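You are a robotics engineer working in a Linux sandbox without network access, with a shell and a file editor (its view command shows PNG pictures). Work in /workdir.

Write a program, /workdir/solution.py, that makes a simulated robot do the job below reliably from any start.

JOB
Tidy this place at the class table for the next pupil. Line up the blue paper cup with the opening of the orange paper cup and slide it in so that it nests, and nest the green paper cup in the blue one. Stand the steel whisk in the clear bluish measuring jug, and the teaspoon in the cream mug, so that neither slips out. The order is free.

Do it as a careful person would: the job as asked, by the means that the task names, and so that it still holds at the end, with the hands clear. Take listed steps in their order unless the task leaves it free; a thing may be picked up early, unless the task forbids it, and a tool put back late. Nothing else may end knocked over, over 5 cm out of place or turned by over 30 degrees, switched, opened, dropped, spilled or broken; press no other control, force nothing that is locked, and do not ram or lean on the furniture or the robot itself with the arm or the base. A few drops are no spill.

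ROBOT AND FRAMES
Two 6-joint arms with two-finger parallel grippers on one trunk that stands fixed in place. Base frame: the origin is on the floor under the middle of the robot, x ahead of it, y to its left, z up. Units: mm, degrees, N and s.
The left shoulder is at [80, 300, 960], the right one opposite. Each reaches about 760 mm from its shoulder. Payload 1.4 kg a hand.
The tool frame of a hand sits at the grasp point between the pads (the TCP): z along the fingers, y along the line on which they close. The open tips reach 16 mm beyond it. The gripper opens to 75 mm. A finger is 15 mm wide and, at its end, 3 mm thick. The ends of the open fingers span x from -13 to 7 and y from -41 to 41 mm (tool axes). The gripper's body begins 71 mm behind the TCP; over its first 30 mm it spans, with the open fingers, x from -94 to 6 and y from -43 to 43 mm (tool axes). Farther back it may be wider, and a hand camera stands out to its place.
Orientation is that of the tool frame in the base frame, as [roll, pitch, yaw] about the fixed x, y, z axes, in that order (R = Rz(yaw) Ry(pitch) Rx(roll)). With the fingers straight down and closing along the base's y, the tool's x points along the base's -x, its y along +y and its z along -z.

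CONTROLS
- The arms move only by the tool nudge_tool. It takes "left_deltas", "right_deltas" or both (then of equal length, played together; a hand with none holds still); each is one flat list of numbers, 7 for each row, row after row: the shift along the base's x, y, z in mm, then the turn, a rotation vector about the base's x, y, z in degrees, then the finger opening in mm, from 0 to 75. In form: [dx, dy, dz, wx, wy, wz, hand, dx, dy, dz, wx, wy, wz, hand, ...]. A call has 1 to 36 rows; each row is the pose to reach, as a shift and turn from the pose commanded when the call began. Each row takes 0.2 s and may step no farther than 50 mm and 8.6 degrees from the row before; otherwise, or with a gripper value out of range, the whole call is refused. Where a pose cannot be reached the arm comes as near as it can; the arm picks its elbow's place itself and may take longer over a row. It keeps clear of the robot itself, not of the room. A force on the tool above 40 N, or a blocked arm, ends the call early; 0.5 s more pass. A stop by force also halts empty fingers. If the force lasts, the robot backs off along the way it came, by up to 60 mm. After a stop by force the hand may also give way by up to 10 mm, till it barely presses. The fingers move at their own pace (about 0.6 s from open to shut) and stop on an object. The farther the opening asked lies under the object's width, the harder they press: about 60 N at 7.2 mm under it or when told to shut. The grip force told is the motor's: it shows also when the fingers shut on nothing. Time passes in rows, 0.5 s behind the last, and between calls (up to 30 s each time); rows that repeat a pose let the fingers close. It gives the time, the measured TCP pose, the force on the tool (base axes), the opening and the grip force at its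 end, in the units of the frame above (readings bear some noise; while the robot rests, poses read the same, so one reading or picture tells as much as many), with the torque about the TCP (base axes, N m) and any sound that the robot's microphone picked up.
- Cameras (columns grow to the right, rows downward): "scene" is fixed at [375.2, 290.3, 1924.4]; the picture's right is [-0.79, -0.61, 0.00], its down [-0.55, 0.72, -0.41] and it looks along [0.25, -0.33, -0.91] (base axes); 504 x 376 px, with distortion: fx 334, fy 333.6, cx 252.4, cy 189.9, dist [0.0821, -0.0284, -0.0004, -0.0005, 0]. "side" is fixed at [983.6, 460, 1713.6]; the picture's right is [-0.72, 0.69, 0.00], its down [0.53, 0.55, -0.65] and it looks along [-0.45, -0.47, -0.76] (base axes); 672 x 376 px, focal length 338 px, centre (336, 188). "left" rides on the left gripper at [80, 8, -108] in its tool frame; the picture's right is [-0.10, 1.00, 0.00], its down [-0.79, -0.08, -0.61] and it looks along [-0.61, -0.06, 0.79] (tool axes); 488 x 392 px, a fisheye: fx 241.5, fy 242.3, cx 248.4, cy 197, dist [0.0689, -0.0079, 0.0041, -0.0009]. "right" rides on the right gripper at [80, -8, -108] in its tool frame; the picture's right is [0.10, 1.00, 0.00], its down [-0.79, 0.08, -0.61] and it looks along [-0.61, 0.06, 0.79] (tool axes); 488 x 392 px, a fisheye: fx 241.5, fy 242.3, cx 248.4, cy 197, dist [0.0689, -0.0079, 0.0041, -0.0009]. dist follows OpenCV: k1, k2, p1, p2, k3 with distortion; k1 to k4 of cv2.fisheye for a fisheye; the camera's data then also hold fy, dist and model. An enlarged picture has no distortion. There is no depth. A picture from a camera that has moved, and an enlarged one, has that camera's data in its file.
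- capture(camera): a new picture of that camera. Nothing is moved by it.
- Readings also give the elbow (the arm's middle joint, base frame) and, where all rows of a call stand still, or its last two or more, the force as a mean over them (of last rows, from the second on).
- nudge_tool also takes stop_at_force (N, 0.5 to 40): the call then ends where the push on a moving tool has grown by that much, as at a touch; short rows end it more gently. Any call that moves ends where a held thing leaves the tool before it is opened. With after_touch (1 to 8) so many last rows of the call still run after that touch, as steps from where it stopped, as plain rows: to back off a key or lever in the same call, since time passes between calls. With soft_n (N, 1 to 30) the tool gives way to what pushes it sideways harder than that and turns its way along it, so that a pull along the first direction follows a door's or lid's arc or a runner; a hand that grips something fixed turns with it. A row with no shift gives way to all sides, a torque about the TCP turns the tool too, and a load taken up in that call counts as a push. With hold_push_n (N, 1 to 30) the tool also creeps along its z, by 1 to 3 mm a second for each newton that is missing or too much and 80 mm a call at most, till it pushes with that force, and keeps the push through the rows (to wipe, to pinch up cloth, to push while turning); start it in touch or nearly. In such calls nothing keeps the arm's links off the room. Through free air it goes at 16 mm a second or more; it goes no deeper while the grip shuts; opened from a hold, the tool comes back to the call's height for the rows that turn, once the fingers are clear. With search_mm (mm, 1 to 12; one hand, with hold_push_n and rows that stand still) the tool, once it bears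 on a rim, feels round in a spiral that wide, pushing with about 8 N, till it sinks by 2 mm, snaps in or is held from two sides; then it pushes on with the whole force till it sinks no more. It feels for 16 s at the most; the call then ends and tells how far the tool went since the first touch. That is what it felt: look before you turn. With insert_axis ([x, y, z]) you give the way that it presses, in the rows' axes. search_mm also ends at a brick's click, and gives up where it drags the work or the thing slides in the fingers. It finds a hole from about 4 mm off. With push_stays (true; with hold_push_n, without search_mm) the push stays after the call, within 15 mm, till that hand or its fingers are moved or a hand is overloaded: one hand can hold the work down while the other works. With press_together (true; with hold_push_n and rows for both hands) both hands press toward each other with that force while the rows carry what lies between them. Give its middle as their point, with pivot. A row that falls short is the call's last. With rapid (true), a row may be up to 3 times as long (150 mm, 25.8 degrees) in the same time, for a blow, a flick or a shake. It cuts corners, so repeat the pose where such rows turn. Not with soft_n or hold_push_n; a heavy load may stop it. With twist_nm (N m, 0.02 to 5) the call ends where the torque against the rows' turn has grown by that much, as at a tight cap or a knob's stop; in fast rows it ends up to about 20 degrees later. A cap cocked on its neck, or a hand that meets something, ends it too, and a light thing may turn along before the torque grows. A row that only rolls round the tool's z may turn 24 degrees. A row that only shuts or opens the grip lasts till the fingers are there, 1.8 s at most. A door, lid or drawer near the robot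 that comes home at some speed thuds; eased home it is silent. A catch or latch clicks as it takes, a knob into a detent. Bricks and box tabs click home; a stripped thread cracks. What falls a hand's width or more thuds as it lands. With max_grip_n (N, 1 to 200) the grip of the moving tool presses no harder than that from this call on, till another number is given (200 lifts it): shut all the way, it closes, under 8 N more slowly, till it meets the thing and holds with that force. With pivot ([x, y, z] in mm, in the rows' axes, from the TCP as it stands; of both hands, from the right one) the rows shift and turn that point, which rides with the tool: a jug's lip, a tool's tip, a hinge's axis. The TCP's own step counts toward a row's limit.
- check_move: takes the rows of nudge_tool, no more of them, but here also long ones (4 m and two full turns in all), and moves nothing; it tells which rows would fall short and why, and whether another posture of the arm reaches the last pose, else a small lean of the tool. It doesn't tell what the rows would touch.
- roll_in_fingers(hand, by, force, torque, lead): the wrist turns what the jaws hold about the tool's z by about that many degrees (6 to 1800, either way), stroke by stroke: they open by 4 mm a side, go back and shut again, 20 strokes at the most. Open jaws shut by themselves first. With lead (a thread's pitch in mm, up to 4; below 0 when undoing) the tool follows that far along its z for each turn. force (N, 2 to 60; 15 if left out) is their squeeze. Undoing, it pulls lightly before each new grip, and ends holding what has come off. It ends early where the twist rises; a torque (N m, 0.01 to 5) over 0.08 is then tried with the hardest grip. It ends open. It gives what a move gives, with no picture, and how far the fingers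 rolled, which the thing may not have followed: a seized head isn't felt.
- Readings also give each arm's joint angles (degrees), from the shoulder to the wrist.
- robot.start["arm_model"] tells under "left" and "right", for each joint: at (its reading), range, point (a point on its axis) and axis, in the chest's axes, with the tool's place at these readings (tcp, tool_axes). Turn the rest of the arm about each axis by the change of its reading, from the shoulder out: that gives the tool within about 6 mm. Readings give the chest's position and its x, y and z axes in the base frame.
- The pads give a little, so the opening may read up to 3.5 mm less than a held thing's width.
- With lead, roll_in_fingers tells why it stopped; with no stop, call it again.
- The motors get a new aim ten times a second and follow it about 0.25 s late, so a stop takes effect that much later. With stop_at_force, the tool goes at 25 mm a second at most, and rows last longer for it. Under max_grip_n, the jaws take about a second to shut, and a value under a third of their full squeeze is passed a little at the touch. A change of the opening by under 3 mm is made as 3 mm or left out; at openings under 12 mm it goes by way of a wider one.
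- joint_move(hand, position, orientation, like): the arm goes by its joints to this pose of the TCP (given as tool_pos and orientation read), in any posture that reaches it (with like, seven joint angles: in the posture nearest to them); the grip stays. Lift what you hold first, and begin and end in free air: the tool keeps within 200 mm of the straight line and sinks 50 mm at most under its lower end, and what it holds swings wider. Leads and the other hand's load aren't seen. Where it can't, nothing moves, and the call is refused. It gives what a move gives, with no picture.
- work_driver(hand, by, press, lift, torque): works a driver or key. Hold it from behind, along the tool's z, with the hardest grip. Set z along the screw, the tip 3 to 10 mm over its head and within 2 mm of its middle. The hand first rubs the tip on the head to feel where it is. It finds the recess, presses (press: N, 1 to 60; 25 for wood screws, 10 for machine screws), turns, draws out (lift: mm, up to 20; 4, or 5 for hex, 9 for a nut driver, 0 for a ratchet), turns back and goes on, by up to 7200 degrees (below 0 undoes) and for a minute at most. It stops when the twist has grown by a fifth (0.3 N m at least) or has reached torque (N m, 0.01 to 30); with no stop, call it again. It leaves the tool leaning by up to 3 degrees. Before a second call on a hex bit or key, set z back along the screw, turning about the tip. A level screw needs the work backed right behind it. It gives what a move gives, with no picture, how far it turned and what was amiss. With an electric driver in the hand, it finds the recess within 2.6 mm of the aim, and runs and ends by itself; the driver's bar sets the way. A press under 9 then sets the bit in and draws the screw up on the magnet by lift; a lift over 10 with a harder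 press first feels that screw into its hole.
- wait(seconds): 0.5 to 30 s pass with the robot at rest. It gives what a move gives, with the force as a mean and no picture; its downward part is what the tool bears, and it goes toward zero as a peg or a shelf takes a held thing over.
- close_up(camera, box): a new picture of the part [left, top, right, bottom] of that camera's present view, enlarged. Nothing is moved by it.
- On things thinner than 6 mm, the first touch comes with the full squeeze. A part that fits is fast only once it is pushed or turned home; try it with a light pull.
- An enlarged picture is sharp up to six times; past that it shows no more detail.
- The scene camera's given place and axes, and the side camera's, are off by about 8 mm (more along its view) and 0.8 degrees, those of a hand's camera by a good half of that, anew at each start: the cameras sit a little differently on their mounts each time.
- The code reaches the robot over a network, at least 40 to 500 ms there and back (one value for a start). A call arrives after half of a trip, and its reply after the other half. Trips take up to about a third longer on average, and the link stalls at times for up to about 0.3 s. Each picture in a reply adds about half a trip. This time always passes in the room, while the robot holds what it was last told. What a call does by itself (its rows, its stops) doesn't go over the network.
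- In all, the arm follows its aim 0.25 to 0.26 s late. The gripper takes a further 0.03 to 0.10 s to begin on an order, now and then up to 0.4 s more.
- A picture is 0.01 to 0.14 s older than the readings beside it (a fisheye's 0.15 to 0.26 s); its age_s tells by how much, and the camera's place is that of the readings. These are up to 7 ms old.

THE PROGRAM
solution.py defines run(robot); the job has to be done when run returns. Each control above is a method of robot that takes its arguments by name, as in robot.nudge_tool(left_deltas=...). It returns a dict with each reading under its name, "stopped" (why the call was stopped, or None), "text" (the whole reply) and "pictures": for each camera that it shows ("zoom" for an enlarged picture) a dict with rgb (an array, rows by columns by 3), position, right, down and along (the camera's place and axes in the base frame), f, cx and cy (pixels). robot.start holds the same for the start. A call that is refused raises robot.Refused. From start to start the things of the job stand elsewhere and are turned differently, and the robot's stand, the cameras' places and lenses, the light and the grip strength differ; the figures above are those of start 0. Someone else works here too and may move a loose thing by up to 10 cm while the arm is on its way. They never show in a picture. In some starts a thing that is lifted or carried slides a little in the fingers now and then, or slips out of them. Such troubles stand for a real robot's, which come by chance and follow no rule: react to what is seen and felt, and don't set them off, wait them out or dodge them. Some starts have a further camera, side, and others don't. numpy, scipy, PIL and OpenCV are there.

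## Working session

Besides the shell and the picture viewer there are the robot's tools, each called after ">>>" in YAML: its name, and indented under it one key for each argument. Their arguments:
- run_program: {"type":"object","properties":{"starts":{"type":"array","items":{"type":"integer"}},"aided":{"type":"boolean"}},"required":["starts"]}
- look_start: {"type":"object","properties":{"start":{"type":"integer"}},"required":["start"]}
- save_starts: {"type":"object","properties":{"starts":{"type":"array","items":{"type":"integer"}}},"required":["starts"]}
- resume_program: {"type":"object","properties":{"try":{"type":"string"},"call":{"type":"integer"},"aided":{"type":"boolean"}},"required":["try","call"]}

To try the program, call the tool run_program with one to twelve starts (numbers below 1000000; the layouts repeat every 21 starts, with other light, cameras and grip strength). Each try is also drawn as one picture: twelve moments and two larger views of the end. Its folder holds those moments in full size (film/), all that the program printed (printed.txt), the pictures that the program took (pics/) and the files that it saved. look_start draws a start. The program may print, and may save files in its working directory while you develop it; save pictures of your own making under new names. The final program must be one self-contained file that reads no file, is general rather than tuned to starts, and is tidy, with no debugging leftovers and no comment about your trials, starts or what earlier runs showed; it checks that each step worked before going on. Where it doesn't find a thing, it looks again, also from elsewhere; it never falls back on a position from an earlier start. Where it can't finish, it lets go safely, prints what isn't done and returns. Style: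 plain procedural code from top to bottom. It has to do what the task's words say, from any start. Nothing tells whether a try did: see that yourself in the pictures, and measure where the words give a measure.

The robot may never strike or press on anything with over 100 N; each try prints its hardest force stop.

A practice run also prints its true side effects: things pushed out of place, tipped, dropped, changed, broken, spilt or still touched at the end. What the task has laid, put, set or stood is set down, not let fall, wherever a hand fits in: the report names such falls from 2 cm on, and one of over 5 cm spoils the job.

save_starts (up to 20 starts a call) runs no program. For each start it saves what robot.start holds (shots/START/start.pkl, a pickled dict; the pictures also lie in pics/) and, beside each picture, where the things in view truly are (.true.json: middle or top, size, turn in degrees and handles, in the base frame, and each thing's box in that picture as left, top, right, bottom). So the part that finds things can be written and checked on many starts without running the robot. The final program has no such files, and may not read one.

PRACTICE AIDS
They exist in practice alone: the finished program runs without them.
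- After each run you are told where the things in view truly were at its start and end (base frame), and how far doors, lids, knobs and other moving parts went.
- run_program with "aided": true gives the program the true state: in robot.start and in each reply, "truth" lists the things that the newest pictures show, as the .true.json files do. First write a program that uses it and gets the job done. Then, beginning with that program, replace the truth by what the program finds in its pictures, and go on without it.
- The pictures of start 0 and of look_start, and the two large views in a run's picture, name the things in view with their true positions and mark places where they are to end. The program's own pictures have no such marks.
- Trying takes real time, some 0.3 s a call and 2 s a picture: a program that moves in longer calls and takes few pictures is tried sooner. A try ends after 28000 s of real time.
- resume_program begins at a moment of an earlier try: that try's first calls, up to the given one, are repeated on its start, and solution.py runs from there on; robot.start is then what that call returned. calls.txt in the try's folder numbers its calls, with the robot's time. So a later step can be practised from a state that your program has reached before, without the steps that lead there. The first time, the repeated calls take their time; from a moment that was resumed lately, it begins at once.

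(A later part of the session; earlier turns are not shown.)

```bash
cd /workdir && cat src/10_geom.py src/20_arm.py
```

```text
"""Nest three paper cups, stand a whisk in a jug and a teaspoon in a mug.

The program first calibrates the arms against the overhead camera by matching hand
camera pictures to a map of the table. It then finds each thing by its shape, plans
reachable and collision-free moves, looks again just before each grasp and release,
and checks the result of every step. Lengths are in mm and angles in degrees.
"""
from itertools import product
from types import SimpleNamespace

import cv2
import numpy as np
from scipy.optimize import least_squares
from scipy.spatial.transform import Rotation

UP = np.array([0.0, 0.0, 1.0])
HANDS = ("left", "right")
SIDE = {"left": 1, "right": -1}

# What goes into what, in the order of work; the light, tall stack of cups is finished last.
STEPS = (("blue cup", "orange cup"), ("teaspoon", "mug"), ("whisk", "jug"), ("green cup", "blue cup"))
NAMES = ("blue cup", "orange cup", "green cup", "jug", "mug", "whisk", "teaspoon")

# The table top and the part of it that is searched (x from, x to, y from, y to).
TABLE = 851.0
AREA = (230, 960, -640, 640)


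# ---------------------------------------------------------------- geometry

def first_of(items):
    return items[0]


def unit(v):
    return np.asarray(v, float) / max(np.linalg.norm(v), 1e-9)


def cross(a, b):
    return np.array([a[1] * b[2] - a[2] * b[1], a[2] * b[0] - a[0] * b[2], a[0] * b[1] - a[1] * b[0]])


def turn(vector):
    """Rotation matrix of a rotation vector."""
    return cv2.Rodrigues(np.radians(np.asarray(vector, float)))[0]


def turn_of(matrix):
    """Rotation vector of a rotation matrix."""
    return np.degrees(cv2.Rodrigues(matrix)[0].ravel())


def heading(azimuth):
    return np.array([np.cos(np.radians(azimuth)), np.sin(np.radians(azimuth)), 0.0])


def azimuth_of(v):
    return np.degrees(np.arctan2(v[1], v[0]))


def angle_between(a, b):
    return np.degrees(np.arccos(np.clip(unit(a) @ unit(b), -1, 1)))


def aim(azimuth, pitch, roll=0.0):
    """Tool axes with the fingers toward the azimuth, pitched down from level."""
    y = heading(azimuth + 90)
    z = turn(y * pitch) @ heading(azimuth)
    return np.column_stack([cross(y, z), y, z]) @ turn([0, 0, roll])


def blend(a, b, share):
    """The pose that lies the given share of the way from pose a to pose b."""
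    return a[0] + (b[0] - a[0]) * share, turn(turn_of(b[1] @ a[1].T) * share) @ a[1]


def blur(image, sigma):
    return cv2.GaussianBlur(image, (0, 0), sigma)


def disc(radius):
    return cv2.getStructuringElement(cv2.MORPH_ELLIPSE, (2 * radius + 1, 2 * radius + 1))


# ---------------------------------------------------------------- cameras

def picture_of(reply):
    return with_axes(next(iter(reply["pictures"].values())))


def with_axes(picture):
    u, _, vt = np.linalg.svd(np.column_stack([picture["right"], picture["down"], picture["along"]]))
    return dict(picture, position=np.asarray(picture["position"], float), axes=u @ vt)


def shifted(camera, error):
    """The camera turned by error[:3] and moved by error[3:]."""
    return dict(camera, axes=turn(error[:3]) @ camera["axes"], position=camera["position"] + error[3:])


def project(camera, points):
    """Pixels of points of the base frame."""
    local = (np.asarray(points, float) - camera["position"]) @ camera["axes"]
    x, y, z = local[..., 0], local[..., 1], local[..., 2]
    if camera.get("model") == "fisheye":
        r = np.maximum(np.hypot(x, y), 1e-9)
        angle = np.minimum(np.arctan2(r, z), 1.6)
        gain = angle * fisheye_gain(camera, angle) / r
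        x, y = x * gain, y * gain
    else:
        x, y = x / np.maximum(z, 1), y / np.maximum(z, 1)
        if camera.get("model") == "radial":
            x, y = distort(camera, x, y)
    return np.stack([camera["cx"] + camera["f"] * x, camera["cy"] + camera.get("fy", camera["f"]) * y], -1)


def fisheye_gain(camera, angle):
    k, a2 = camera["dist"], angle * angle
    return 1 + a2 * (k[0] + a2 * (k[1] + a2 * (k[2] + a2 * k[3])))


def distort(camera, x, y):
    k1, k2, p1, p2, k3 = camera["dist"]
    r2 = np.minimum(x * x + y * y, 2)
    gain = 1 + r2 * (k1 + r2 * (k2 + r2 * k3))
    return (x * gain + 2 * p1 * x * y + p2 * (r2 + 2 * x * x),
            y * gain + 2 * p2 * x * y + p1 * (r2 + 2 * y * y))


def sight_lines(camera, pixels):
    """Directions (base frame) through pixels of a fisheye or an undistorted picture."""
    x = (pixels[..., 0] - camera["cx"]) / camera["f"]
    y = (pixels[..., 1] - camera["cy"]) / camera.get("fy", camera["f"])
    z = np.ones_like(x)
    if camera.get("model") == "fisheye":
        r = angle = np.maximum(np.hypot(x, y), 1e-9)
        for _ in range(6):
            angle = r / fisheye_gain(camera, angle)
        z = r / np.tan(angle)
    lines = np.stack([x, y, z], -1)
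    return lines / np.linalg.norm(lines, axis=-1, keepdims=True) @ camera["axes"].T


def on_level(origin, lines, height):
    """Where sight lines meet the level plane at this height."""
    return origin + lines * ((height - origin[2]) / np.minimum(lines[..., 2:], -0.01))


def pixel_grid(camera):
    rows, columns = camera["rgb"].shape[:2]
    return np.stack(np.meshgrid(np.arange(columns), np.arange(rows)), -1).astype(float)


def level_grid(box, height, step=1.0):
    """Points of a level plane; rows run along x and columns along y."""
    x, y = np.meshgrid(np.arange(box[0], box[1], step), np.arange(box[2], box[3], step), indexing="ij")
    return np.stack([x, y, np.full_like(x, height)], -1)


def sample(camera, points, image):
    """Values of an image of this camera at a 2-d array of points, and which are in view."""
    pixels = project(camera, points).astype(np.float32)
    u, v = pixels[..., 0], pixels[..., 1]
    inside = (u >= 0) & (u <= image.shape[1] - 1) & (v >= 0) & (v <= image.shape[0] - 1)
    return cv2.remap(image, u, v, cv2.INTER_LINEAR, borderMode=cv2.BORDER_REPLICATE), inside


def paleness(rgb):
    """Near 1 for white and grey, near 0.3 for the orange mats, whatever the brightness."""
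    rgb = rgb.astype(np.float32) + 8
    return (rgb[..., 1] + rgb[..., 2]) / (2 * rgb[..., 0])


# ---------------------------------------------------------------- arm model

# Link lengths, the forearm's fixed bend and the TCP's place beside and beyond the wrist.
HIP, UPPER_ARM, FOREARM, WRIST, BEND = 20.0, 264.0, 252.3, 74.0, 13.77
TCP_ASIDE, TCP_BEYOND = 44.0, 166.3
JOINTS = [0, 1, 3, 4, 5, 6]
# A straighter elbow than this does not settle, and its friction then reads as a blow on the tool.
LEAST_BEND = 14.0
# How far each joint gives under gravity, in degrees per metre of lever.
SAG = np.array([0.0, 2.2, 2.0, 3.9, 10.6, 0.0])
# How far each joint trails its command through friction, in degrees.
FRICTION = np.array([0.22, 0.72, 0.48, 0.48, 0.37, 0.3])
# Expected size of an arm's errors: joint offsets, base turn and shift, camera turn and shift.
ARM_SPREAD = np.array([0.5, 0.8, 1.0, 4, 1.5, 2.5] + [0.4, 1.0, 0.3, 15, 5, 5] + [0.45] * 3 + [5] * 3)


def describe_arm(start, hand):
    model = start["arm_model"][hand]
    base = np.array(model["point"][0]) * [1, 1, 0] + start["chest position"]
    camera = with_axes(start["pictures"][hand])
    position, axes = read_pose(start, hand)
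    limits = np.array(model["range"], float)[JOINTS]
    limits[2, 0] = BEND + LEAST_BEND
    return SimpleNamespace(
        hand=hand, side=SIDE[hand], base=base, limits=limits, error=np.zeros(18), drift=np.zeros(3),
        lens=((camera["position"] - position) @ axes, axes.T @ camera["axes"]),
        command=(position, axes), astray=False, grip=75.0, tips=None, held=None)


def read_pose(reading, hand):
    axes = Rotation.from_euler("xyz", reading[hand + "_orientation"], degrees=True).as_matrix()
    return np.array(reading[hand + "_tool_pos"], float), axes


def ideal_chain(arm, q):
    """Shoulder, elbow, wrist, wrist crossing and TCP, and the tool's axes, of a faultless arm."""
    out = heading(-arm.side * q[0])
    angles = np.radians([q[1], q[1] + q[2] - BEND, q[1] + q[2] + q[3], q[1] + q[2] + q[3] + 90])
    upper, fore, link, x0 = np.outer(np.sin(angles), out) + np.outer(np.cos(angles), UP)
    swing, roll = np.radians([arm.side * (q[4] - 90), -arm.side * q[5]])
    z = link * np.cos(swing) + cross(UP, out) * np.sin(swing)
    x = x0 * np.cos(roll) + cross(z, x0) * np.sin(roll)
    links = [arm.base + HIP * out, UPPER_ARM * upper, FOREARM * fore, WRIST * link, TCP_ASIDE * x + TCP_BEYOND * z]
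    return np.cumsum(links, 0), np.column_stack([x, cross(z, x), z])


def ideal_joints(arm, position, axes):
    """Joint angles of a faultless arm for a pose; out of reach shows as a straight elbow."""
    x, z = axes[:, 0], axes[:, 2]
    centre = position - TCP_ASIDE * x - TCP_BEYOND * z - arm.base
    azimuth = azimuth_of(centre)
    out = heading(azimuth)
    link = np.arctan2(z @ out, z[2]) % (2 * np.pi)
    swing = np.arcsin(np.clip(z @ cross(UP, out), -1, 1))
    ahead, rise = centre @ out - HIP - WRIST * np.sin(link), centre[2] - WRIST * np.cos(link)
    cosine = (ahead ** 2 + rise ** 2 - UPPER_ARM ** 2 - FOREARM ** 2) / (2 * UPPER_ARM * FOREARM)
    elbow = np.arccos(np.clip(cosine, -1, 1))
    shoulder = np.arctan2(ahead, rise) - np.arctan2(FOREARM * np.sin(elbow), UPPER_ARM + FOREARM * np.cos(elbow))
    x0 = out * np.cos(link) - UP * np.sin(link)
    roll = np.arctan2(x @ cross(z, x0), x @ x0)
    shoulder, elbow, link, swing, roll = np.degrees([shoulder, elbow, link, swing, roll])
    return np.array([-arm.side * azimuth, shoulder, elbow + BEND, link - shoulder - elbow - BEND,
                     90 + arm.side * swing, -arm.side * roll])


def joint_slip(arm, q):
    """True joint angles less those that the motors read."""
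    (shoulder, elbow, wrist, centre, _), axes = ideal_chain(arm, q)
    out, load = heading(-arm.side * q[0]), axes @ [54.0, 0, 70]
    swing_axis = arm.side * cross(unit(centre - wrist), cross(UP, out))
    levers = np.array([0, (centre - shoulder) @ out, (centre - elbow) @ out, (centre + load - wrist) @ out,
                       cross(UP, load) @ swing_axis, 0]) / 1000
    return arm.error[:6] + SAG * levers


def chain(arm, q):
    """Like ideal_chain, for true joint angles on the arm's true base; the drift is the error last seen nearby."""
    points, axes = ideal_chain(arm, q)
    tilt = turn(arm.error[6:9])
    return (points - arm.base) @ tilt.T + arm.base + arm.error[9:12] + arm.drift, tilt @ axes


def pose_at(arm, q):
    points, axes = chain(arm, q)
    return points[-1], axes


def joints_for(arm, pose):
    """True joint angles for a true pose."""
    tilt = turn(arm.error[6:9])
    return ideal_joints(arm, (pose[0] - arm.base - arm.error[9:12] - arm.drift) @ tilt + arm.base, tilt.T @ pose[1])


def true_joints(arm, pose_read):
    q = ideal_joints(arm, *pose_read)
    return q + joint_slip(arm, q)


def pose_to_command(arm, q):
    points, axes = ideal_chain(arm, q - joint_slip(arm, q - arm.error[:6]))
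    return points[-1], axes


def joint_room(arm, q):
    """Degrees left to the nearest joint limit."""
    q = q - arm.error[:6]
    return min((q - arm.limits[:, 0]).min(), (arm.limits[:, 1] - q).min())


def camera_on(arm, pose, picture):
    """The picture's camera as it truly sits on a hand at this pose."""
    return dict(picture, arm=arm, position=pose[0] + pose[1] @ (arm.lens[0] + arm.error[15:18]),
                axes=pose[1] @ turn(arm.error[12:15]) @ arm.lens[1])


def true_camera(arm, picture):
    axes = picture["axes"] @ arm.lens[1].T
    q = true_joints(arm, (picture["position"] - axes @ arm.lens[0], axes))
    return camera_on(arm, pose_at(arm, q), picture)


# ---------------------------------------------------------------- moving

def joints_now(s, arm):
    return true_joints(arm, read_pose(s.reading, arm.hand))


def pose_now(s, arm):
    return pose_at(arm, joints_now(s, arm))


def send(s, arm, poses, **options):
    """Command these poses, one a row; gives the reason of a stop, if there was one."""
    for first in range(0, len(poses), 18):
        rows, (position, axes) = poses[first:first + 18], arm.command
        flat = [float(v) for p, r in rows for v in (*(p - position), *turn_of(r @ axes.T), arm.grip)]
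        try:
            s.reading = s.robot.nudge_tool(**{arm.hand + "_deltas": flat}, **options)
        except s.robot.Refused as refusal:
            log('  REFUSED', refusal) #DBG
            return f"refused: {refusal}"
        arm.command = rows[-1]
        if s.reading["stopped"] or "out of reach" in s.reading["text"]:
            arm.command, arm.astray = read_pose(s.reading, arm.hand), True
        if s.reading["stopped"]:
            return s.reading["stopped"]
    return None


def renew_command(s, arm):
    """After a move that ended early the commanded pose is only roughly known; set it anew, in free air."""
    position, angles = arm.command[0], Rotation.from_matrix(arm.command[1]).as_euler("xyz", degrees=True)
    try:
        s.reading = s.robot.joint_move(hand=arm.hand, position=position.tolist(), orientation=angles.tolist(),
                                       like=list(s.reading[arm.hand + "_joint angles"]))
        arm.astray = False
    except s.robot.Refused as refusal:
        print(f"The {arm.hand} arm's pose could not be set anew: {refusal}")


def follow(s, arm, postures, pace=40.0, urge=1.0):
    """Go through these postures by the joints, at about pace mm a row, leading each joint by its friction."""
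    fine = []
    for a, b in zip([joints_now(s, arm)] + postures, postures):
        lead = urge * FRICTION * np.tanh((b - a) / 0.25)
        lead[2] = max(lead[2], BEND + 4 - b[2] + arm.error[2])
        fine += [pose_to_command(arm, q + lead) for q in np.linspace(a, b, 2 + int(np.abs(b - a).max() / 0.4))[1:]]
    fine = [blend(arm.command, fine[0], share) for share in np.linspace(0, 1, 12)] + fine
    poses = [arm.command]
    for last, pose in zip(fine, fine[1:]):
        if (np.linalg.norm(pose[0] - poses[-1][0]) > pace
                or np.linalg.norm(turn_of(pose[1] @ poses[-1][1].T)) > min(pace / 4, 8)):
            poses.append(last)
        if np.linalg.norm(pose[0] - poses[-1][0]) > 48 or np.linalg.norm(turn_of(pose[1] @ poses[-1][1].T)) > 8.4:
            poses.append(blend(last, pose, 0.5))
    return send(s, arm, poses[1:] + [fine[-1]] * 2)


def miss(s, arm, q):
    """How far the hand is from where this posture would have it."""
    return np.linalg.norm(pose_at(arm, q)[0] - pose_now(s, arm)[0])


def reach(s, arm, q, pace, within):
    """Go to a posture, and urge the joints on where they have stuck short of it."""
    stopped = follow(s, arm, [q], pace)
    for urge in (1.2, 1.5):
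        if not stopped and miss(s, arm, q) > within:
            stopped = follow(s, arm, [q], pace, urge)
    return stopped or ("fell short" if miss(s, arm, q) > 12 else None)


def set_grip(s, arm, opening, **options):
    arm.grip = float(opening)
    send(s, arm, [arm.command] * 3, **options)
    return s.reading[arm.hand + "_grip_width"]


def relax(s, arm, sink=0.0):
    """Command the hand to where it is, so that it neither presses nor springs when it lets go."""
    position, axes = read_pose(s.reading, arm.hand)
    send(s, arm, [blend(arm.command, (position - UP * sink, axes), share) for share in (0.25, 0.5, 0.75, 1)])
```

```bash
cd /workdir && cat src/30_calib.py src/50_plan.py
```

```text
# ---------------------------------------------------------------- calibration

SCENE_SPREAD = np.array([0.5, 0.5, 0.3, 5, 5, 10])
# The corner of an open fingertip that stands out in the hand camera's picture (tool axes).
FINGERTIPS = np.array([[6.5, -39.2, 16.3], [6.5, 39.2, 16.3]])
# Views of the table for the left hand (x, y, z, azimuth, pitch, roll); the right mirrors them.
CALIBRATION_VIEWS = [
    (440, 170, 1080, -20, 65, 0), (480, 230, 1075, -10, 60, 80), (660, 160, 1075, -5, 28, 85),
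    (610, 130, 1070, -15, 42, 0), (470, 0, 1075, -25, 45, -80), (400, 60, 1075, -65, 50, -15)]
PARKED = np.array([-62.0, -12, 82, 72, 90, 0])


def scene_camera(s, picture):
    return shifted(picture, s.scene_error)


def zoom(s, middle, width, height):
    """An enlarged part of the overhead picture, as it is taken (uncorrected)."""
    rows, columns = s.scene["rgb"].shape[:2]
    width, height = min(width, columns), min(height, rows)
    left, top = np.clip(middle[0] - width / 2, 0, columns - width), np.clip(middle[1] - height / 2, 0, rows - height)
    return picture_of(s.robot.close_up(camera="scene", box=[int(v) for v in (left, top, left + width, top + height)]))


def photograph_table(s):
    """Overlapping overhead pictures of the work area, at about a pixel per millimetre."""
    rows, columns = s.scene["rgb"].shape[:2]
    pixels = project(s.scene, level_grid((AREA[0] + 80, AREA[1] - 80, AREA[2] + 120, AREA[3] - 120), TABLE, 25))
    pixels = pixels[(pixels > 0).all(-1) & (pixels < [columns, rows]).all(-1)]
    size = np.array([columns, rows]) * s.scene["f"] / (s.scene["position"][2] - TABLE + 100)
    low, high = pixels.min(0), pixels.max(0)
    counts = np.maximum(np.ceil((high - low - 0.1 * size) / (0.9 * size)), 1).astype(int)
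    middles = [np.linspace(a + w / 2, b - w / 2, n) for a, b, w, n in zip(low, high, size, counts)]
    return [zoom(s, middle, *size) for middle in product(*middles)
            if (np.abs(pixels - middle) < 0.42 * size).all(-1).sum() > 8]


def mosaic(cameras, points):
    """The pictures laid over these points, with their exposures evened out, and what is covered."""
    total, weight = np.zeros(points.shape, np.float32), np.zeros(points.shape[:2], np.float32)
    for camera in cameras:
        colour, inside = sample(camera, points, camera["rgb"])
        colour, shared = colour.astype(np.float32) + 1, inside & (weight > 0)
        if shared.sum() > 500:
            colour *= np.median(total[shared] / weight[shared][:, None] / colour[shared], 0)
        share = np.minimum(cv2.distanceTransform(inside.astype(np.uint8), cv2.DIST_L2, 3), 30)
        total += colour * share[..., None]
        weight += share
    return total / np.maximum(weight, 1e-6)[..., None], weight > 0


def mat_pixels(rgb):
    return (paleness(rgb) < 0.56) & (rgb[..., 0] > 70) & (rgb[..., 1] < 0.56 * rgb[..., 0])


def map_table(s):
    """A top view of the mats' print, against which the hand cameras find their places."""
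    rgb, covered = mosaic([scene_camera(s, tile) for tile in s.tiles], level_grid(AREA, TABLE))
    mats = cv2.morphologyEx((mat_pixels(rgb) & covered).astype(np.uint8), cv2.MORPH_OPEN, disc(3))
    usable = cv2.dilate(cv2.morphologyEx(mats, cv2.MORPH_CLOSE, disc(7)), disc(5)) & covered
    wide = cv2.morphologyEx(cv2.morphologyEx(mats, cv2.MORPH_CLOSE, disc(7)), cv2.MORPH_OPEN, np.ones((70, 70)))
    rows = np.flatnonzero(wide.sum(1) > 100)
    top = np.zeros_like(mats)
    top[max(rows[0] - 60, 0):rows[-1]] = 1
    s.table = SimpleNamespace(print=blur(np.minimum(paleness(rgb), 0.75), 0.8), usable=usable.astype(np.uint8), top=top,
                              front=AREA[0] + rows[0], camera=scene_camera(s, s.scene), error=s.scene_error.copy())


def contrast(image, mask, sigma):
    """The image's detail at one scale, evened out to the same strength everywhere."""
    mask = mask.astype(np.float32)

    def mean(values, width):
        return blur(values * mask, width) / (blur(mask, width) + 1e-3)

    detail = mean(image, sigma) - mean(image, 2.5 * sigma)
    return detail / np.sqrt(mean(detail * detail, 5 * sigma) + 0.008 ** 2) * mask


def lit_pixels(picture):
    return cv2.erode((picture["rgb"].max(-1) > 60).astype(np.uint8), disc(2))


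def seen_sharply(camera, points):
    """Table points that are near enough, and not seen at too flat an angle."""
    return ((points - camera["position"]) ** 2).sum(-1) < 1200 * (camera["position"][2] - TABLE)


def rough_places(s, camera, pivot, wide):
    """The likeliest errors of a hand camera's place, by sliding its top view over the table map."""
    step, border = 2, 30 if wide else 10
    grid = level_grid(AREA, TABLE, step)[border:-border, border:-border]
    table = contrast(cv2.resize(s.table.print, None, fx=1 / step, fy=1 / step, interpolation=cv2.INTER_AREA),
                     s.table.usable[::step, ::step], 1.2)
    image = np.dstack([np.minimum(paleness(camera["rgb"]), 0.75), lit_pixels(camera)]).astype(np.float32)
    sideways, found = unit(cross(UP, pivot - s.arms["left"].base * [1, np.sign(pivot[1]) or 1, 1])), []
    ranges = (np.arange(-10, 11, 2.5), (-2.5, 0, 2.5), (-16, 0, 16)) if wide else ((-1.5, 0, 1.5), [0], [0])
    for tilt, twist, lift in product(*ranges):
        rotation = sideways * tilt + UP * twist
        lever = camera["position"] - pivot
        error = np.r_[rotation, turn(rotation) @ lever - lever + UP * lift]
        view, inside = sample(shifted(camera, error), grid, image)
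        mask = inside & (view[..., 1] > 0.9) & seen_sharply(camera, grid)
        scores = cv2.matchTemplate(table, contrast(view[..., 0], mask, 1.2), cv2.TM_CCORR)
        _, score, _, (column, row) = cv2.minMaxLoc(scores)
        found.append((score, error + np.array([0, 0, 0, row - border, column - border, 0]) * step))
    return [error for _, error in sorted(found, key=lambda f: -f[0])[:3 if wide else 1]]


def match_patches(s, camera, lines, sigma):
    """Pair patches of a hand picture with the table map: pixels, table points and their weights."""
    points = on_level(camera["position"], lines @ camera["axes"].T, TABLE)
    u, v = (points[..., 1] - AREA[2]).astype(np.float32), (points[..., 0] - AREA[0]).astype(np.float32)
    mask = cv2.remap(s.table.usable, u, v, cv2.INTER_NEAREST) & lit_pixels(camera) & seen_sharply(camera, points)
    expected = contrast(cv2.remap(s.table.print, u, v, cv2.INTER_LINEAR), mask, sigma)
    seen = contrast(np.minimum(paleness(camera["rgb"]), 0.75), mask, sigma)
    core = cv2.erode(mask, disc(1))
    slope_v, slope_u = np.gradient((expected + seen) / 2) * core

    def cells(values):
        return cv2.blur(values.astype(np.float32), (21, 21))[8::16, 8::16]

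    alike = cells(expected * seen) / np.sqrt(cells(expected ** 2) * cells(seen ** 2) + 1e-3)
    keep = (alike > (0.6 if sigma < 1.2 else 0.25)) & (cells(core) > 0.4)
    slopes = (slope_u, slope_v)
    tensor = np.stack([np.stack([cells(a * b)[keep] for a in slopes], -1) for b in slopes], -1)
    pull = np.stack([cells(a * (expected - seen))[keep] for a in slopes], -1)
    size = np.trace(tensor, axis1=1, axis2=2)[:, None, None] + 1e-9
    tensor, pull = tensor / size + 0.01 * np.eye(2), pull / size[:, 0]
    pixels = pixel_grid(camera)[8::16, 8::16][keep] + np.linalg.solve(tensor, pull[..., None])[..., 0]
    return pixels, points[8::16, 8::16][keep], np.linalg.cholesky(tensor) * alike[keep][:, None, None] ** 2


def patch_misfit(camera, pixels, points, weights):
    return np.einsum("ni,nij->nj", project(camera, points) - pixels, weights)


def better_error(camera, error, patches, sigma):
    """The error of the camera's place, near the given one, that suits these patches best."""
    def misfit(guess):
        return np.r_[patch_misfit(shifted(camera, guess), *patches).ravel(), (guess - error) / [3, 3, 3, 10, 10, 10]]

    return least_squares(misfit, error, loss="soft_l1", f_scale=0.3 * sigma, max_nfev=8).x


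def register(s, arm, picture, wide):
    """Match a hand picture to the table map; gives the patches that agree, or None."""
    camera = true_camera(arm, picture)
    lines = sight_lines(dict(camera, axes=np.eye(3)), pixel_grid(camera))
    pivot, best = camera["position"] - camera["axes"] @ arm.lens[1].T @ arm.lens[0], None
    for error in rough_places(s, camera, pivot, wide):
        for sigma in (3, 3, 2, 2, 2, 1.3, 1.3, 0.9, 0.9):
            patches = match_patches(s, shifted(camera, error), lines, sigma)
            if len(patches[0]) < 10:
                break
            error = better_error(camera, error, patches, sigma)
        else:
            agree = np.linalg.norm(patch_misfit(shifted(camera, error), *patches), axis=1) < 0.5
            if agree.sum() >= 40 and (best is None or agree.sum() > len(best[0])):
                best = [part[agree] for part in patches]
    if best is None:
        return None
    lines = (best[1] - s.table.camera["position"]) @ s.table.camera["axes"]
    return SimpleNamespace(arm=arm, picture=picture, pixels=best[0], scene_lines=lines, weights=best[2])


def find_fingertips(arm, pictures):
    """Pixels of the open fingertips: the tops of the two wedges that never show the mat's colour."""
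    rgb = np.array([blur(picture["rgb"].astype(np.float32), 0.6) for picture in pictures])
    redness = (rgb[..., 0] - rgb[..., 2]).max(0)
    tips = []
    for u, v in project(camera_on(arm, (np.zeros(3), np.eye(3)), pictures[0]), FINGERTIPS).astype(int):
        window = redness[v - 22:v + 36, u - 24:u + 25]
        _, labels = cv2.connectedComponents((window < 0.5 * np.percentile(window, 70)).astype(np.uint8))
        finger = np.bincount(labels[-1], minlength=2)[1:].argmax() + 1
        rows, columns = np.nonzero(labels == finger)
        if len(rows) < 40 or rows.min() == 0 or (rows < rows.min() + 4).sum() > 30:
            return None
        top = rows < rows.min() + 2
        tips.append([u - 24 + columns[top].mean(), v - 22 + rows.min() - 0.5])
    return np.array(tips)


def view_misfit(s, view):
    scene = scene_camera(s, s.scene)
    points = on_level(scene["position"], view.scene_lines @ scene["axes"].T, TABLE)
    return patch_misfit(true_camera(view.arm, view.picture), view.pixels, points, view.weights)


def adjust(s):
    """Fit the errors of the overhead camera and of both arms to all registered views."""
    spread = np.r_[SCENE_SPREAD, ARM_SPREAD, ARM_SPREAD]

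    def misfit(values):
        s.scene_error, s.arms["left"].error, s.arms["right"].error = np.split(values * spread, [6, 24])
        parts = [values] + [view_misfit(s, view).ravel() / 1.5 for view in s.views]
        for arm in s.arms.values():
            if arm.tips is not None:
                camera = camera_on(arm, (np.zeros(3), np.eye(3)), s.first[arm.hand])
                parts.append((project(camera, FINGERTIPS) - arm.tips).ravel() / 0.7)
        return np.concatenate(parts)

    start = np.r_[s.scene_error, s.arms["left"].error, s.arms["right"].error] / spread
    misfit(least_squares(misfit, start, method="lm", max_nfev=400).x)


def parked(arm):
    return PARKED + arm.error[:6]


def raise_hand(s, arm):
    """Lift a hand straight up, tipping it no more than its reach needs, and swing it aside."""
    position, axes = pose_now(s, arm)
    sideways, path = unit(cross(position - arm.base, UP)), []
    for lift in range(20, 201, 20):
        tipped = [joints_for(arm, (position + UP * lift, turn(sideways * tip) @ axes)) for tip in range(60)]
        path += [q for q in tipped if joint_room(arm, q) > 4][:1]
    follow(s, arm, path + [parked(arm)])


def calibrate(s, arm):
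    """Look at the mats from several postures and fit the arm's errors; tells whether it worked."""
    pictures = []
    for x, y, z, azimuth, pitch, roll in CALIBRATION_VIEWS:
        q = joints_for(arm, (np.array([x, y * arm.side, z]), aim(azimuth * arm.side, pitch, roll * arm.side)))
        q = np.clip(q, arm.limits[:, 0] + 3, arm.limits[:, 1] - 10)
        follow(s, arm, [q])
        pictures.append(hand_picture(s, arm))
        known = sum(view.arm is arm for view in s.views)
        view = register(s, arm, pictures[-1], wide=known < 1) or register(s, arm, pictures[-1], wide=True)
        if view:
            s.views.append(view)
            adjust(s)
    arm.tips = find_fingertips(arm, pictures)
    adjust(s)
    s.glimpses += [true_camera(arm, picture) for picture in pictures]
    follow(s, arm, [parked(arm)])
    return sum(view.arm is arm for view in s.views) >= 3


def hand_picture(s, arm):
    s.reading = s.robot.wait(seconds=0.5)
    return picture_of(s.robot.capture(camera=arm.hand))


def begin(robot):
    start = robot.start
    return SimpleNamespace(
        robot=robot, reading=start, scene=with_axes(start["pictures"]["scene"]), scene_error=np.zeros(6),
        first={hand: with_axes(start["pictures"][hand]) for hand in HANDS},
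        arms={hand: describe_arm(start, hand) for hand in HANDS}, views=[], glimpses=[], clutter=[],
        things={name: make_thing(name.split()[-1], np.zeros(3), np.eye(3)) for name in NAMES})


# ---------------------------------------------------------------- planning

# The hand behind the fingers as balls (x, y, z, radius) in tool axes: body, barrel, camera stalk.
HAND_BALLS = np.array(
    [[x, y, -86, 20] for x in (-78, -44, -10) for y in (-30, 0, 30)]
    + [[-44, 0, z, 38] for z in (-120, -145, -170, -195)]
    + [[x, 0, -124, 13] for x in range(0, 80, 15)] + [[85, 0, -122, 28]], float)
# One finger as balls (x, distance beyond the pad, z, radius); its back edge slopes at 45 degrees.
FINGER_BALLS = np.array(
    [[x, r, z, r] for z, r in ((14, 2), (8, 2.5), (0, 3.5), (-9, 4.5), (-20, 6), (-34, 9), (-54, 13))
     for x in np.linspace(7 - r, z - 22 + r, 6)])
TRUNK_FRONT = 150.0
# A grip across a lying thing: where along it, how far the fingertips stay above the table, and how wide they open.
ACROSS = {"whisk": (215.0, 6.5, 44.0), "teaspoon": (90.0, 4.0, 26.0), "cup": (16.0, 16.0, 75.0)}
RIM_OPENING = 40.0
# A cup in a flatter pinch than this swings in the fingers till the pinch is this steep.
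FLATTEST_PINCH = 27.0
# How far off the vessel's middle a utensil's head is set, and how it then leans: a little short of the rim.
SLANT = {"whisk": (20, 26), "teaspoon": (13, 24)}


def compose(a, b):
    return a[0] + a[1] @ b[0], a[1] @ b[1]


def inverse(pose):
    return -pose[1].T @ pose[0], pose[1].T


def pose_of(thing):
    return thing.position, thing.axes


def raised(pose, shift):
    return pose[0] + shift, pose[1]


def obstacles(s, *left_out):
    """The known things, with posts that stand for their handles."""
    found = [thing for thing in s.things.values() if not any(thing is other for other in left_out)]
    for thing in [thing for thing in found if thing.kind in HANDLE]:
        radius = (HANDLE[thing.kind] - thing.profile[-1, 1]) / 2
        position = thing.position + heading(thing.handle) * (HANDLE[thing.kind] - radius)
        found.append(make_post(position, radius, thing.length - 6))
    return found + s.clutter


def gaps(thing, balls):
    """How far the balls are from the thing; vessels are hollow."""
    local = (balls[:, :3] - thing.position) @ thing.axes
    height = local[:, 2]
    aside = np.hypot(local[:, 0], local[:, 1]) - radius_at(thing, height)
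    if thing.kind in RIMS:
        aside = np.abs(aside + 2) - 2
    beyond = np.maximum(-height, height - thing.length)
    return np.hypot(np.maximum(aside, 0), np.maximum(beyond, 0)) - balls[:, 3]


def thing_balls(thing):
    if thing.kind in RIMS:
        heights = np.repeat(np.linspace(0, thing.length, 5), 10)
        return np.c_[ring(radius_at(thing, heights), heights, np.arange(50) * np.pi / 5), np.zeros(50)]
    heights = np.linspace(radius_at(thing, 20), thing.length - 3, 24)
    return np.c_[np.zeros((24, 2)), heights, radius_at(thing, heights)]


def placed(balls, pose):
    return np.c_[balls[:, :3] @ pose[1].T + pose[0], balls[:, 3]]


def robot_balls(arm, q, opening):
    """The arm from the elbow on, and apart from it the fingers."""
    (_, elbow, wrist, centre, position), axes = chain(arm, q)
    links = np.c_[np.linspace(elbow, wrist, 6), np.full(6, 50)]
    wrist_motor = np.r_[centre - axes @ heading(arm.side * q[5]) * 60, 42]
    finger = FINGER_BALLS + [0, opening / 2, 0, 0]
    return (np.vstack([links, wrist_motor, placed(HAND_BALLS, (position, axes))]),
            placed(np.vstack([finger, finger * [1, -1, 1, 1]]), (position, axes)))


def least_gap(things, balls, table=True):
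    over = (balls[:, 2] - balls[:, 3]).min() - TABLE if table else np.inf
    return min([over] + [gaps(thing, balls).min() for thing in things])


def clearance(arm, q, things):
    """The least gap of the arm and its load from the table and the things, and of the load from the trunk."""
    balls = np.vstack(robot_balls(arm, q, arm.grip))
    if not arm.held:
        return least_gap(things, balls)
    load = placed(thing_balls(arm.held.thing), compose(pose_at(arm, q), arm.held.pose))
    return min(least_gap(things, np.vstack([balls, load])), (load[:, 0] - load[:, 3]).min() - TRUNK_FRONT)


def tightness(room, ample):
    """A cost for having less than ample room; it grows steeply where small errors would use the room up."""
    return max(ample - room, 0) / 5 + max(5 - room, 0) if room > 0 else np.inf


def postures_for(arm, poses):
    """The postures for these poses and a penalty for nearing joint limits, or None."""
    postures, room = [], np.inf
    for pose in poses:
        postures.append(joints_for(arm, pose))
        room = min(room, joint_room(arm, postures[-1]))
        if room < 3:
            return None, None
    return postures, tightness(room, 8)


def rim_grasps(cup):
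    """Pinches of the rim at the cup's side, as (cost, opening, poses: to look, near, to grasp)."""
    for azimuth, pitch, side in product(range(0, 360, 10), (12, 16, 20, 25, 30, 38, 46, 55), (-1, 1)):
        lean, slope = turn(heading(azimuth) * -6 * side), np.radians(pitch)
        axes = lean @ aim(azimuth, pitch)
        depth = max(21 * np.sin(2 * slope), 13)
        ahead = depth / np.tan(2 * slope)
        corner = UP * cup.length + heading(azimuth + 90 * side) * 36 + lean @ (heading(azimuth) * ahead - UP * depth)
        grasp = corner - axes @ [7, 0, 16], axes
        poses = [raised(grasp, UP * 55 - heading(azimuth) * 45), raised(grasp, UP * 28), grasp]
        yield abs(pitch - 38) / 12, RIM_OPENING, [compose(pose_of(cup), pose) for pose in poses]


def cross_grasps(thing):
    """Grips across a lying thing with the fingertips just over the table, given like those of rim_grasps."""
    (height, tip_gap, opening), toward = ACROSS[thing.kind], azimuth_of(thing.axes[:, 2])
    target, lean = along(thing, height), 5 if thing.kind == "teaspoon" else 10
    for tilt, roll, flip in product(range(-40, 41, 8), (0, -lean, lean), (0, 180)):
        axes = turn(heading(toward) * roll) @ aim(toward, 90 + tilt, flip)
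        tips = np.array([[x, y * opening / 2, 16] for x in (-6, 6) for y in (-1.1, 1.1)]) @ axes.T
        grasp = target - axes[:, 2] * (target[2] + tips[:, 2].min() - TABLE - tip_gap) / axes[2, 2], axes
        yield abs(tilt) / 24 + bool(roll), opening, [raised(grasp, -axes[:, 2] * back) for back in (75, 28, 0)]


def grasp_plan(arm, thing, opening, poses, others):
    """The postures to look, come near, grasp and lift, with a cost for tight spots; or None."""
    postures, strain = postures_for(arm, poses + [raised(poses[-1], UP * 28)])
    if not postures:
        return None
    body, fingers = (np.vstack(balls) for balls in zip(*[robot_balls(arm, q, opening) for q in postures]))
    gap = min(least_gap(others + [thing], body), least_gap(others, fingers, table=thing.kind == "cup"))
    plan = SimpleNamespace(cost=strain + tightness(gap, 15), arm=arm, opening=opening, poses=poses, postures=postures)
    return plan if gap > 0 else None


def moved_plan(plan, there, change, others):
    """The same grasp for the thing after this change of its pose has brought it there; or None."""
    return grasp_plan(plan.arm, there, plan.opening, [compose(change, pose) for pose in plan.poses], others)


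def grasps(s, thing, others, by_rim):
    """The plans of all grasps of a thing that an arm can make, best first."""
    found = []
    for (cost, opening, poses), arm in product(rim_grasps(thing) if by_rim else cross_grasps(thing), s.arms.values()):
        plan = grasp_plan(arm, thing, opening, poses, others)
        if plan:
            plan.cost += cost
            found.append(plan)
    return sorted(found, key=lambda plan: plan.cost)


def leaning(toward, lean):
    return turn(heading(toward + 90) * lean)


def cup_entries(arm, vessel):
    """Ways of a cup into another, as (cost, its poses from above to where it is let go); leaning back adds reach."""
    back = azimuth_of(arm.base - vessel.position)
    for lean, extra in product((0, 4, 9, 15), (0, 6, 12, 18)):
        above = along(vessel, vessel.length + 18) + UP * (lean + extra) / 2
        inside = along(vessel, FLOOR["cup"]) + UP * (11 + 1.6 * lean) - heading(back) * lean / 3
        axes = [leaning(back, lean + extra * share) for share in (1, 0.7, 0.2, 0)]
        yield lean / 3 + extra / 6, list(zip(np.linspace(above, inside, 4), axes))


def utensil_entries(thing, vessel):
    """Ways of a utensil into a vessel, head first, given like those of cup_entries."""
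    (aside, rest), care = SLANT[thing.kind], 0.1 if thing.kind == "whisk" else 0.02
    slants = [(rest * share, aside * share) for share in (1, 2 / 3, 1 / 3)]
    slants += [(rest * 2 / 3, 0), (rest / 3, -aside / 2), (0, -aside)]
    above, floor = along(vessel, vessel.length + 18), along(vessel, FLOOR[vessel.kind])
    for (lean, back), toward, height in product(slants, range(0, 360, 45), (4, 13)):
        places = np.linspace(above, floor + UP * height - heading(toward) * back, 4)
        yield (rest - lean) * care + (height - 4) / 12, [(place, leaning(toward, lean)) for place in places]


def placing(s, arm, held, vessel, near=None):
    """The best way of this arm to bring a held thing into a vessel, as (cost, postures), or None."""
    thing, best, limit = held.thing, None, np.inf
    everything, outside = obstacles(s, thing), obstacles(s, thing, *stack(s, vessel))
    ways = cup_entries(arm, vessel) if thing.kind == "cup" else utensil_entries(thing, vessel)
    for (cost, way), spin in product(sorted(ways, key=first_of), range(0, 360, 10)):
        if cost >= limit:
            break
        poses = [(place, axes @ turn(UP * spin)) for place, axes in way]
        postures, strain = postures_for(arm, [compose(pose, inverse(held.pose)) for pose in poses])
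        if postures and cost + strain < limit:
            body, fingers = (np.vstack(balls) for balls in zip(*[robot_balls(arm, q, 24) for q in postures]))
            load = np.vstack([placed(thing_balls(thing), pose) for pose in poses])
            gap = min(least_gap(everything, body), least_gap(outside, np.vstack([fingers, load]), table=False) + 5,
                      np.inf if thing.kind == "cup" else least_gap([vessel], fingers) * 1.5)
            cost += strain + tightness(gap, 15) + abs(postures[-1][4] - 90) / 100
            cost += 0 if near is None else np.abs(postures[0] - near).max() / 60
            if cost < limit:
                limit, best = cost, (cost, postures)
    return best


def stack(s, thing):
    """The things that are nested with this one, from the outermost to the innermost."""
    while thing.inside:
        thing = thing.inside
    group = []
    while thing:
        group.append(thing)
        thing = next((other for other in s.things.values() if other.inside is thing), None)
    return group


def holding(thing, tool):
    return SimpleNamespace(thing=thing, pose=compose(inverse(tool), pose_of(thing)))


def choose_grasp(s, thing, vessel, lies_as, known, limit=9.0):
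    """The grasp that serves best to bring a thing that lies as given into a vessel, or None."""
    best = None
    for plan in grasps(s, lies_as, obstacles(s, thing), by_rim=thing.kind == "cup"):
        if plan.cost >= limit:
            break
        position, axes = plan.poses[-1]
        swing = max(FLATTEST_PINCH + 90 - angle_between(axes[:, 2], lies_as.axes[:, 2]), 0) * (thing.kind == "cup")
        held = SimpleNamespace(thing=thing, pose=holding(lies_as, (position, axes @ turn([0, swing, 0]))).pose)
        key = (plan.arm.hand, *np.round(held.pose[1][:, 2] * 12))
        if key not in known:
            known[key] = (placing(s, plan.arm, held, vessel) or [np.inf])[0]
        if plan.cost + known[key] < limit:
            best = plan
            limit = best.cost = plan.cost + known[key]
    return best


def resting_places(s, thing):
    """The thing as it could be put down on a free spot near the robot, as (effort, thing), easiest first."""
    others, middle, found = obstacles(s, thing), middle_of(thing), []
    for ahead, y, spin in product((30, 90, 150), range(-300, 301, 60), range(0, 360, 30)):
        x = s.table.front + ahead
        there = make_thing("cup", [x, y, TABLE], turn(UP * spin)) if stands(thing) else lying(thing.kind, x, y, spin)
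        balls = placed(thing_balls(there), pose_of(there))
        if least_gap(others, balls, table=False) > 25 and balls[:, 0].min() > s.table.front - 30:
            effort = np.hypot(x - middle[0], y - middle[1]) + np.linalg.norm(turn_of(there.axes @ thing.axes.T))
            found.append((effort / 300, there))
    return sorted(found, key=first_of)


def choose_shift(s, thing, vessel, known, limit):
    """A grasp, and a plan to put the thing down elsewhere, after which it can be grasped better; or None."""
    others, best = obstacles(s, thing), None
    firsts = grasps(s, thing, others, by_rim=stands(thing))
    for effort, there in resting_places(s, thing):
        least = min([1.0, *known.values()])
        change, legs = compose(pose_of(there), inverse(pose_of(thing))), []
        for first in firsts:
            if legs and first.cost >= min(legs)[0] or effort + first.cost + least >= limit:
                break
            second = moved_plan(first, there, change, others)
            if second:
                legs.append((first.cost + second.cost, len(legs), first, second))
        if legs:
            cost, _, first, second = min(legs)
            after = choose_grasp(s, thing, vessel, there, known, min(limit - effort - cost, 9))
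            if after:
                best, limit = (first, second), effort + cost + after.cost - 0.3
    return best


def passable(arm, a, b, things, margin):
    """Whether the way between two postures is clear; the margin may shrink toward a tight end."""
    ends = [(pose_at(arm, q)[0], clearance(arm, q, things) - 2) for q in (a, b)]
    for q in np.linspace(a, b, 2 + int(np.abs(b - a).max() / 1.5))[1:-1]:
        position = pose_at(arm, q)[0]
        near_ends = min(gap + 0.2 * np.linalg.norm(position - end) for end, gap in ends)
        if clearance(arm, q, things) < min(margin, near_ends):
            return False
    return True


def lifted(arm, q, things, margin):
    """Postures above and behind this one to which the way is clear."""
    position, axes = pose_at(arm, q)
    out = unit((position - arm.base) * [1, 1, 0])
    found = [q]
    for rise, back in product((40, 90, 150, 220, 300), (0, 60, 140)):
        place = position + UP * rise - out * back
        tipped = (joints_for(arm, (place, turn(cross(out, UP) * tip) @ axes)) for tip in range(0, 80, 6))
        higher = next((other for other in tipped if joint_room(arm, other) > 5), None)
        if higher is not None and clearance(arm, higher, things) > margin and passable(arm, q, higher, things, margin):
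            found.append(higher)
    return found


def route(arm, start, goal, things):
    """Postures that lead from start to goal past the things, or None."""
    for margin in (35, 18, 6):
        if passable(arm, start, goal, things, margin):
            return [goal]
        pairs = product(lifted(arm, start, things, margin), lifted(arm, goal, things, margin))
        for a, b in sorted(pairs, key=lambda pair: np.linalg.norm(np.diff([start, *pair, goal], axis=0), axis=1).sum()):
            if passable(arm, a, b, things, margin):
                return [a] * (a is not start) + [b] * (b is not goal) + [goal]
    return None
```

```bash
cd /workdir && cat efind.py ecol2.py stateat.py sub.py lg.sh; ls v | head -80; ls runs | tail -20
```

```text
from elooks import *
log=show=lambda *a: None
files=sorted(glob.glob('runs/0*/state2.pkl'))[int(sys.argv[1])::2]
for f in files:
    d=f.rsplit('/',1)[0]; s=pickle.load(open(f,'rb')); C=pickle.load(open(d+'/calls.pkl','rb')); T=C[0][2].get('truth')
    if not T: continue
    for arm in s.arms.values(): arm.__dict__.setdefault('drift',np.zeros(3))
    s.glimpses=[true_camera(*g) if isinstance(g,tuple) else g for g in getattr(s,'glimpses',[(v.arm,v.picture) for v in s.views])]
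    s.things={name: make_thing(name.split()[-1], np.zeros(3), np.eye(3)) for name in NAMES}; map_table(s)
    above=[prepared(s,scene_camera(s,t)) for t in s.tiles]
    cups=[t for t in T if t['name']=='paper cup']; tr=dict(zip(COLOURED,cups)); tr.update({t['name'].split()[-1]:t for t in T if t['name'].split()[-1] in NAMES})
    out=[]
    for name,th in s.things.items():
        ok=find(s,th,above); t=tr[name]; c=np.array(t['centre'])-{'mug':19,'jug':15}.get(name,0)*heading(t['yaw'])
        out.append(f"{name[:2]} {'' if ok else 'NOT '}{apart(c,middle_of(th)):.0f} L{likeness(th,above):.2f}"+(f" h{(th.handle-t['yaw']+180)%360-180:.0f}" if name in HANDLE else ''))
    print(d[5:],'|'.join(out),flush=True)
exec(open('dev.py').read())
s=SimpleNamespace(things={name: make_thing(name.split()[-1], np.zeros(3), np.eye(3)) for name in NAMES})
T={};F={}
for f in sorted(glob.glob('v/col_*.pkl')):
    above,s.glimpses,cand=pickle.load(open(f,'rb'))
    for n in COLOURED:
        got=False
        for k,sc,g,true in cand:
            if k!=s.things[n].kind: continue
            e=above[0]['position']-g.position; ang=np.degrees(np.arctan2(np.hypot(*e[:2])-30,e[2]))
            v=colour_score(s,s.things[n],g,above); now=colour_lead(s,s.things[n],colour_shares(g,above,25,72))
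            if true==n: T.setdefault(n,[]).append((round(v,2),round(now,2),round(ang),f[7:-4])); got=True
            else: F.setdefault((n,true),[]).append((round(v,2),round(now,2),round(sc,2),round(ang),f[7:-4]))
        if not got: print('no candidate',n,f)
P=lambda L:' '.join('('+' '.join(str(x) for x in t)+')' for t in L)
for n,L in T.items(): print('TRUE',n,len(L),P(sorted(L)[:4]),'\n     now',P(sorted([t for t in L if t[1]],key=lambda t:t[1])[:4]))
for n,L in F.items(): print('false',n,len(L),P(sorted(L)[::-1][:2]))
"""stateat.py RUN CALL...: replay and keep the state as it is when the call after CALL is made"""
import sys,pickle,types,os,inspect
run=sys.argv[1]; want=[int(a) for a in sys.argv[2:]]
C=pickle.load(open(f'/workdir/runs/{run}/calls.pkl','rb')); i=[0]
def make(name):
    def f(**kw):
        if i[0] in want:
            s=next(fr.frame.f_locals['s'] for fr in inspect.stack() if 's' in fr.frame.f_locals and hasattr(fr.frame.f_locals['s'],'arms'))
            r=s.robot; s.robot=None; pickle.dump(s,open(f'/workdir/runs/{run}/at{i[0]}.pkl','wb')); s.robot=r
            if i[0]==max(want): os._exit(0)
        i[0]+=1; assert C[i[0]][0]==name,(i[0],name); return C[i[0]][2]
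    return f
robot=types.SimpleNamespace(start=C[0][2],Refused=RuntimeError,**{n:make(n) for n in ('nudge_tool','capture','close_up','wait','check_move','joint_move')})
ns={}; file=f'/workdir/runs/{run}/solution.py'; exec(compile(open(file).read(),file,'exec'),ns)
os.makedirs(f'/workdir/v/replay{run}',exist_ok=True); os.chdir(f'/workdir/v/replay{run}'); ns['_run'](ns['_wrap'](robot))
def sub(p,*pairs):
    t=open(p).read()
    for a,b in pairs:
        assert t.count(a)==1,(p,a,t.count(a)); t=t.replace(a,b)
    open(p,'w').write(t)
def between(p,a,b,new):
    t=open(p).read(); i=t.index(a); j=t.index(b,i); open(p,'w').write(t[:i]+new+t[j:])
#!/bin/bash
# lg.sh RUN [pattern-to-drop]: compact log
grep -v '^    ~.*located' runs/$1/log.txt | sed -E 's/\[[-0-9. ]*\] \[[-0-9. ]*\] T/T/; s/\[[-0-9. ]*\] \[[-0-9. ]*\] *$//; s/ +/ /g; s/\[ /[/g; s/ \]/]/g; s/clutter .*//' | cut -c1-150
a.jpg
a.png
b.png
col_006_start0.pkl
col_006_start10.pkl
col_006_start15.pkl
col_006_start19.pkl
col_006_start3.pkl
col_006_start5.pkl
col_006_start6.pkl
col_006_start8.pkl
col_017_start1.pkl
col_017_start5.pkl
col_020_start12.pkl
col_020_start19.pkl
col_020_start2.pkl
col_020_start4.pkl
col_020_start8.pkl
col_020_start9.pkl
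col_021_start12.pkl
col_021_start16.pkl
col_021_start23.pkl
col_021_start24.pkl
col_021_start36.pkl
col_021_start40.pkl
col_024_start12.pkl
col_024_start16.pkl
col_024_start23.pkl
col_024_start40.pkl
col_031_start104.pkl
col_038_start107.pkl
col_038_start122.pkl
col_038_start123.pkl
col_038_start124.pkl
col_038_start125.pkl
dev.py
e1.txt
e2.txt
elbow.npy
first.pkl
looks
mc_new0.txt
mc_new1.txt
mc_old0.txt
mc_old1.txt
ms.py
noway.pkl
o1.txt
o2.txt
p0.txt
p1.txt
p2.txt
replay
replay024_start16
replay031_start104
s1.pkl
s5.pkl
025_start16
026_start16
027_start16
028_start16
029_start16
030_start104
030_start116
030_start118
030_start119
031_start104
032_start104
034_start104
035_start104
036_start104
037_start104
038_start107
038_start122
038_start123
038_start124
038_start125
```

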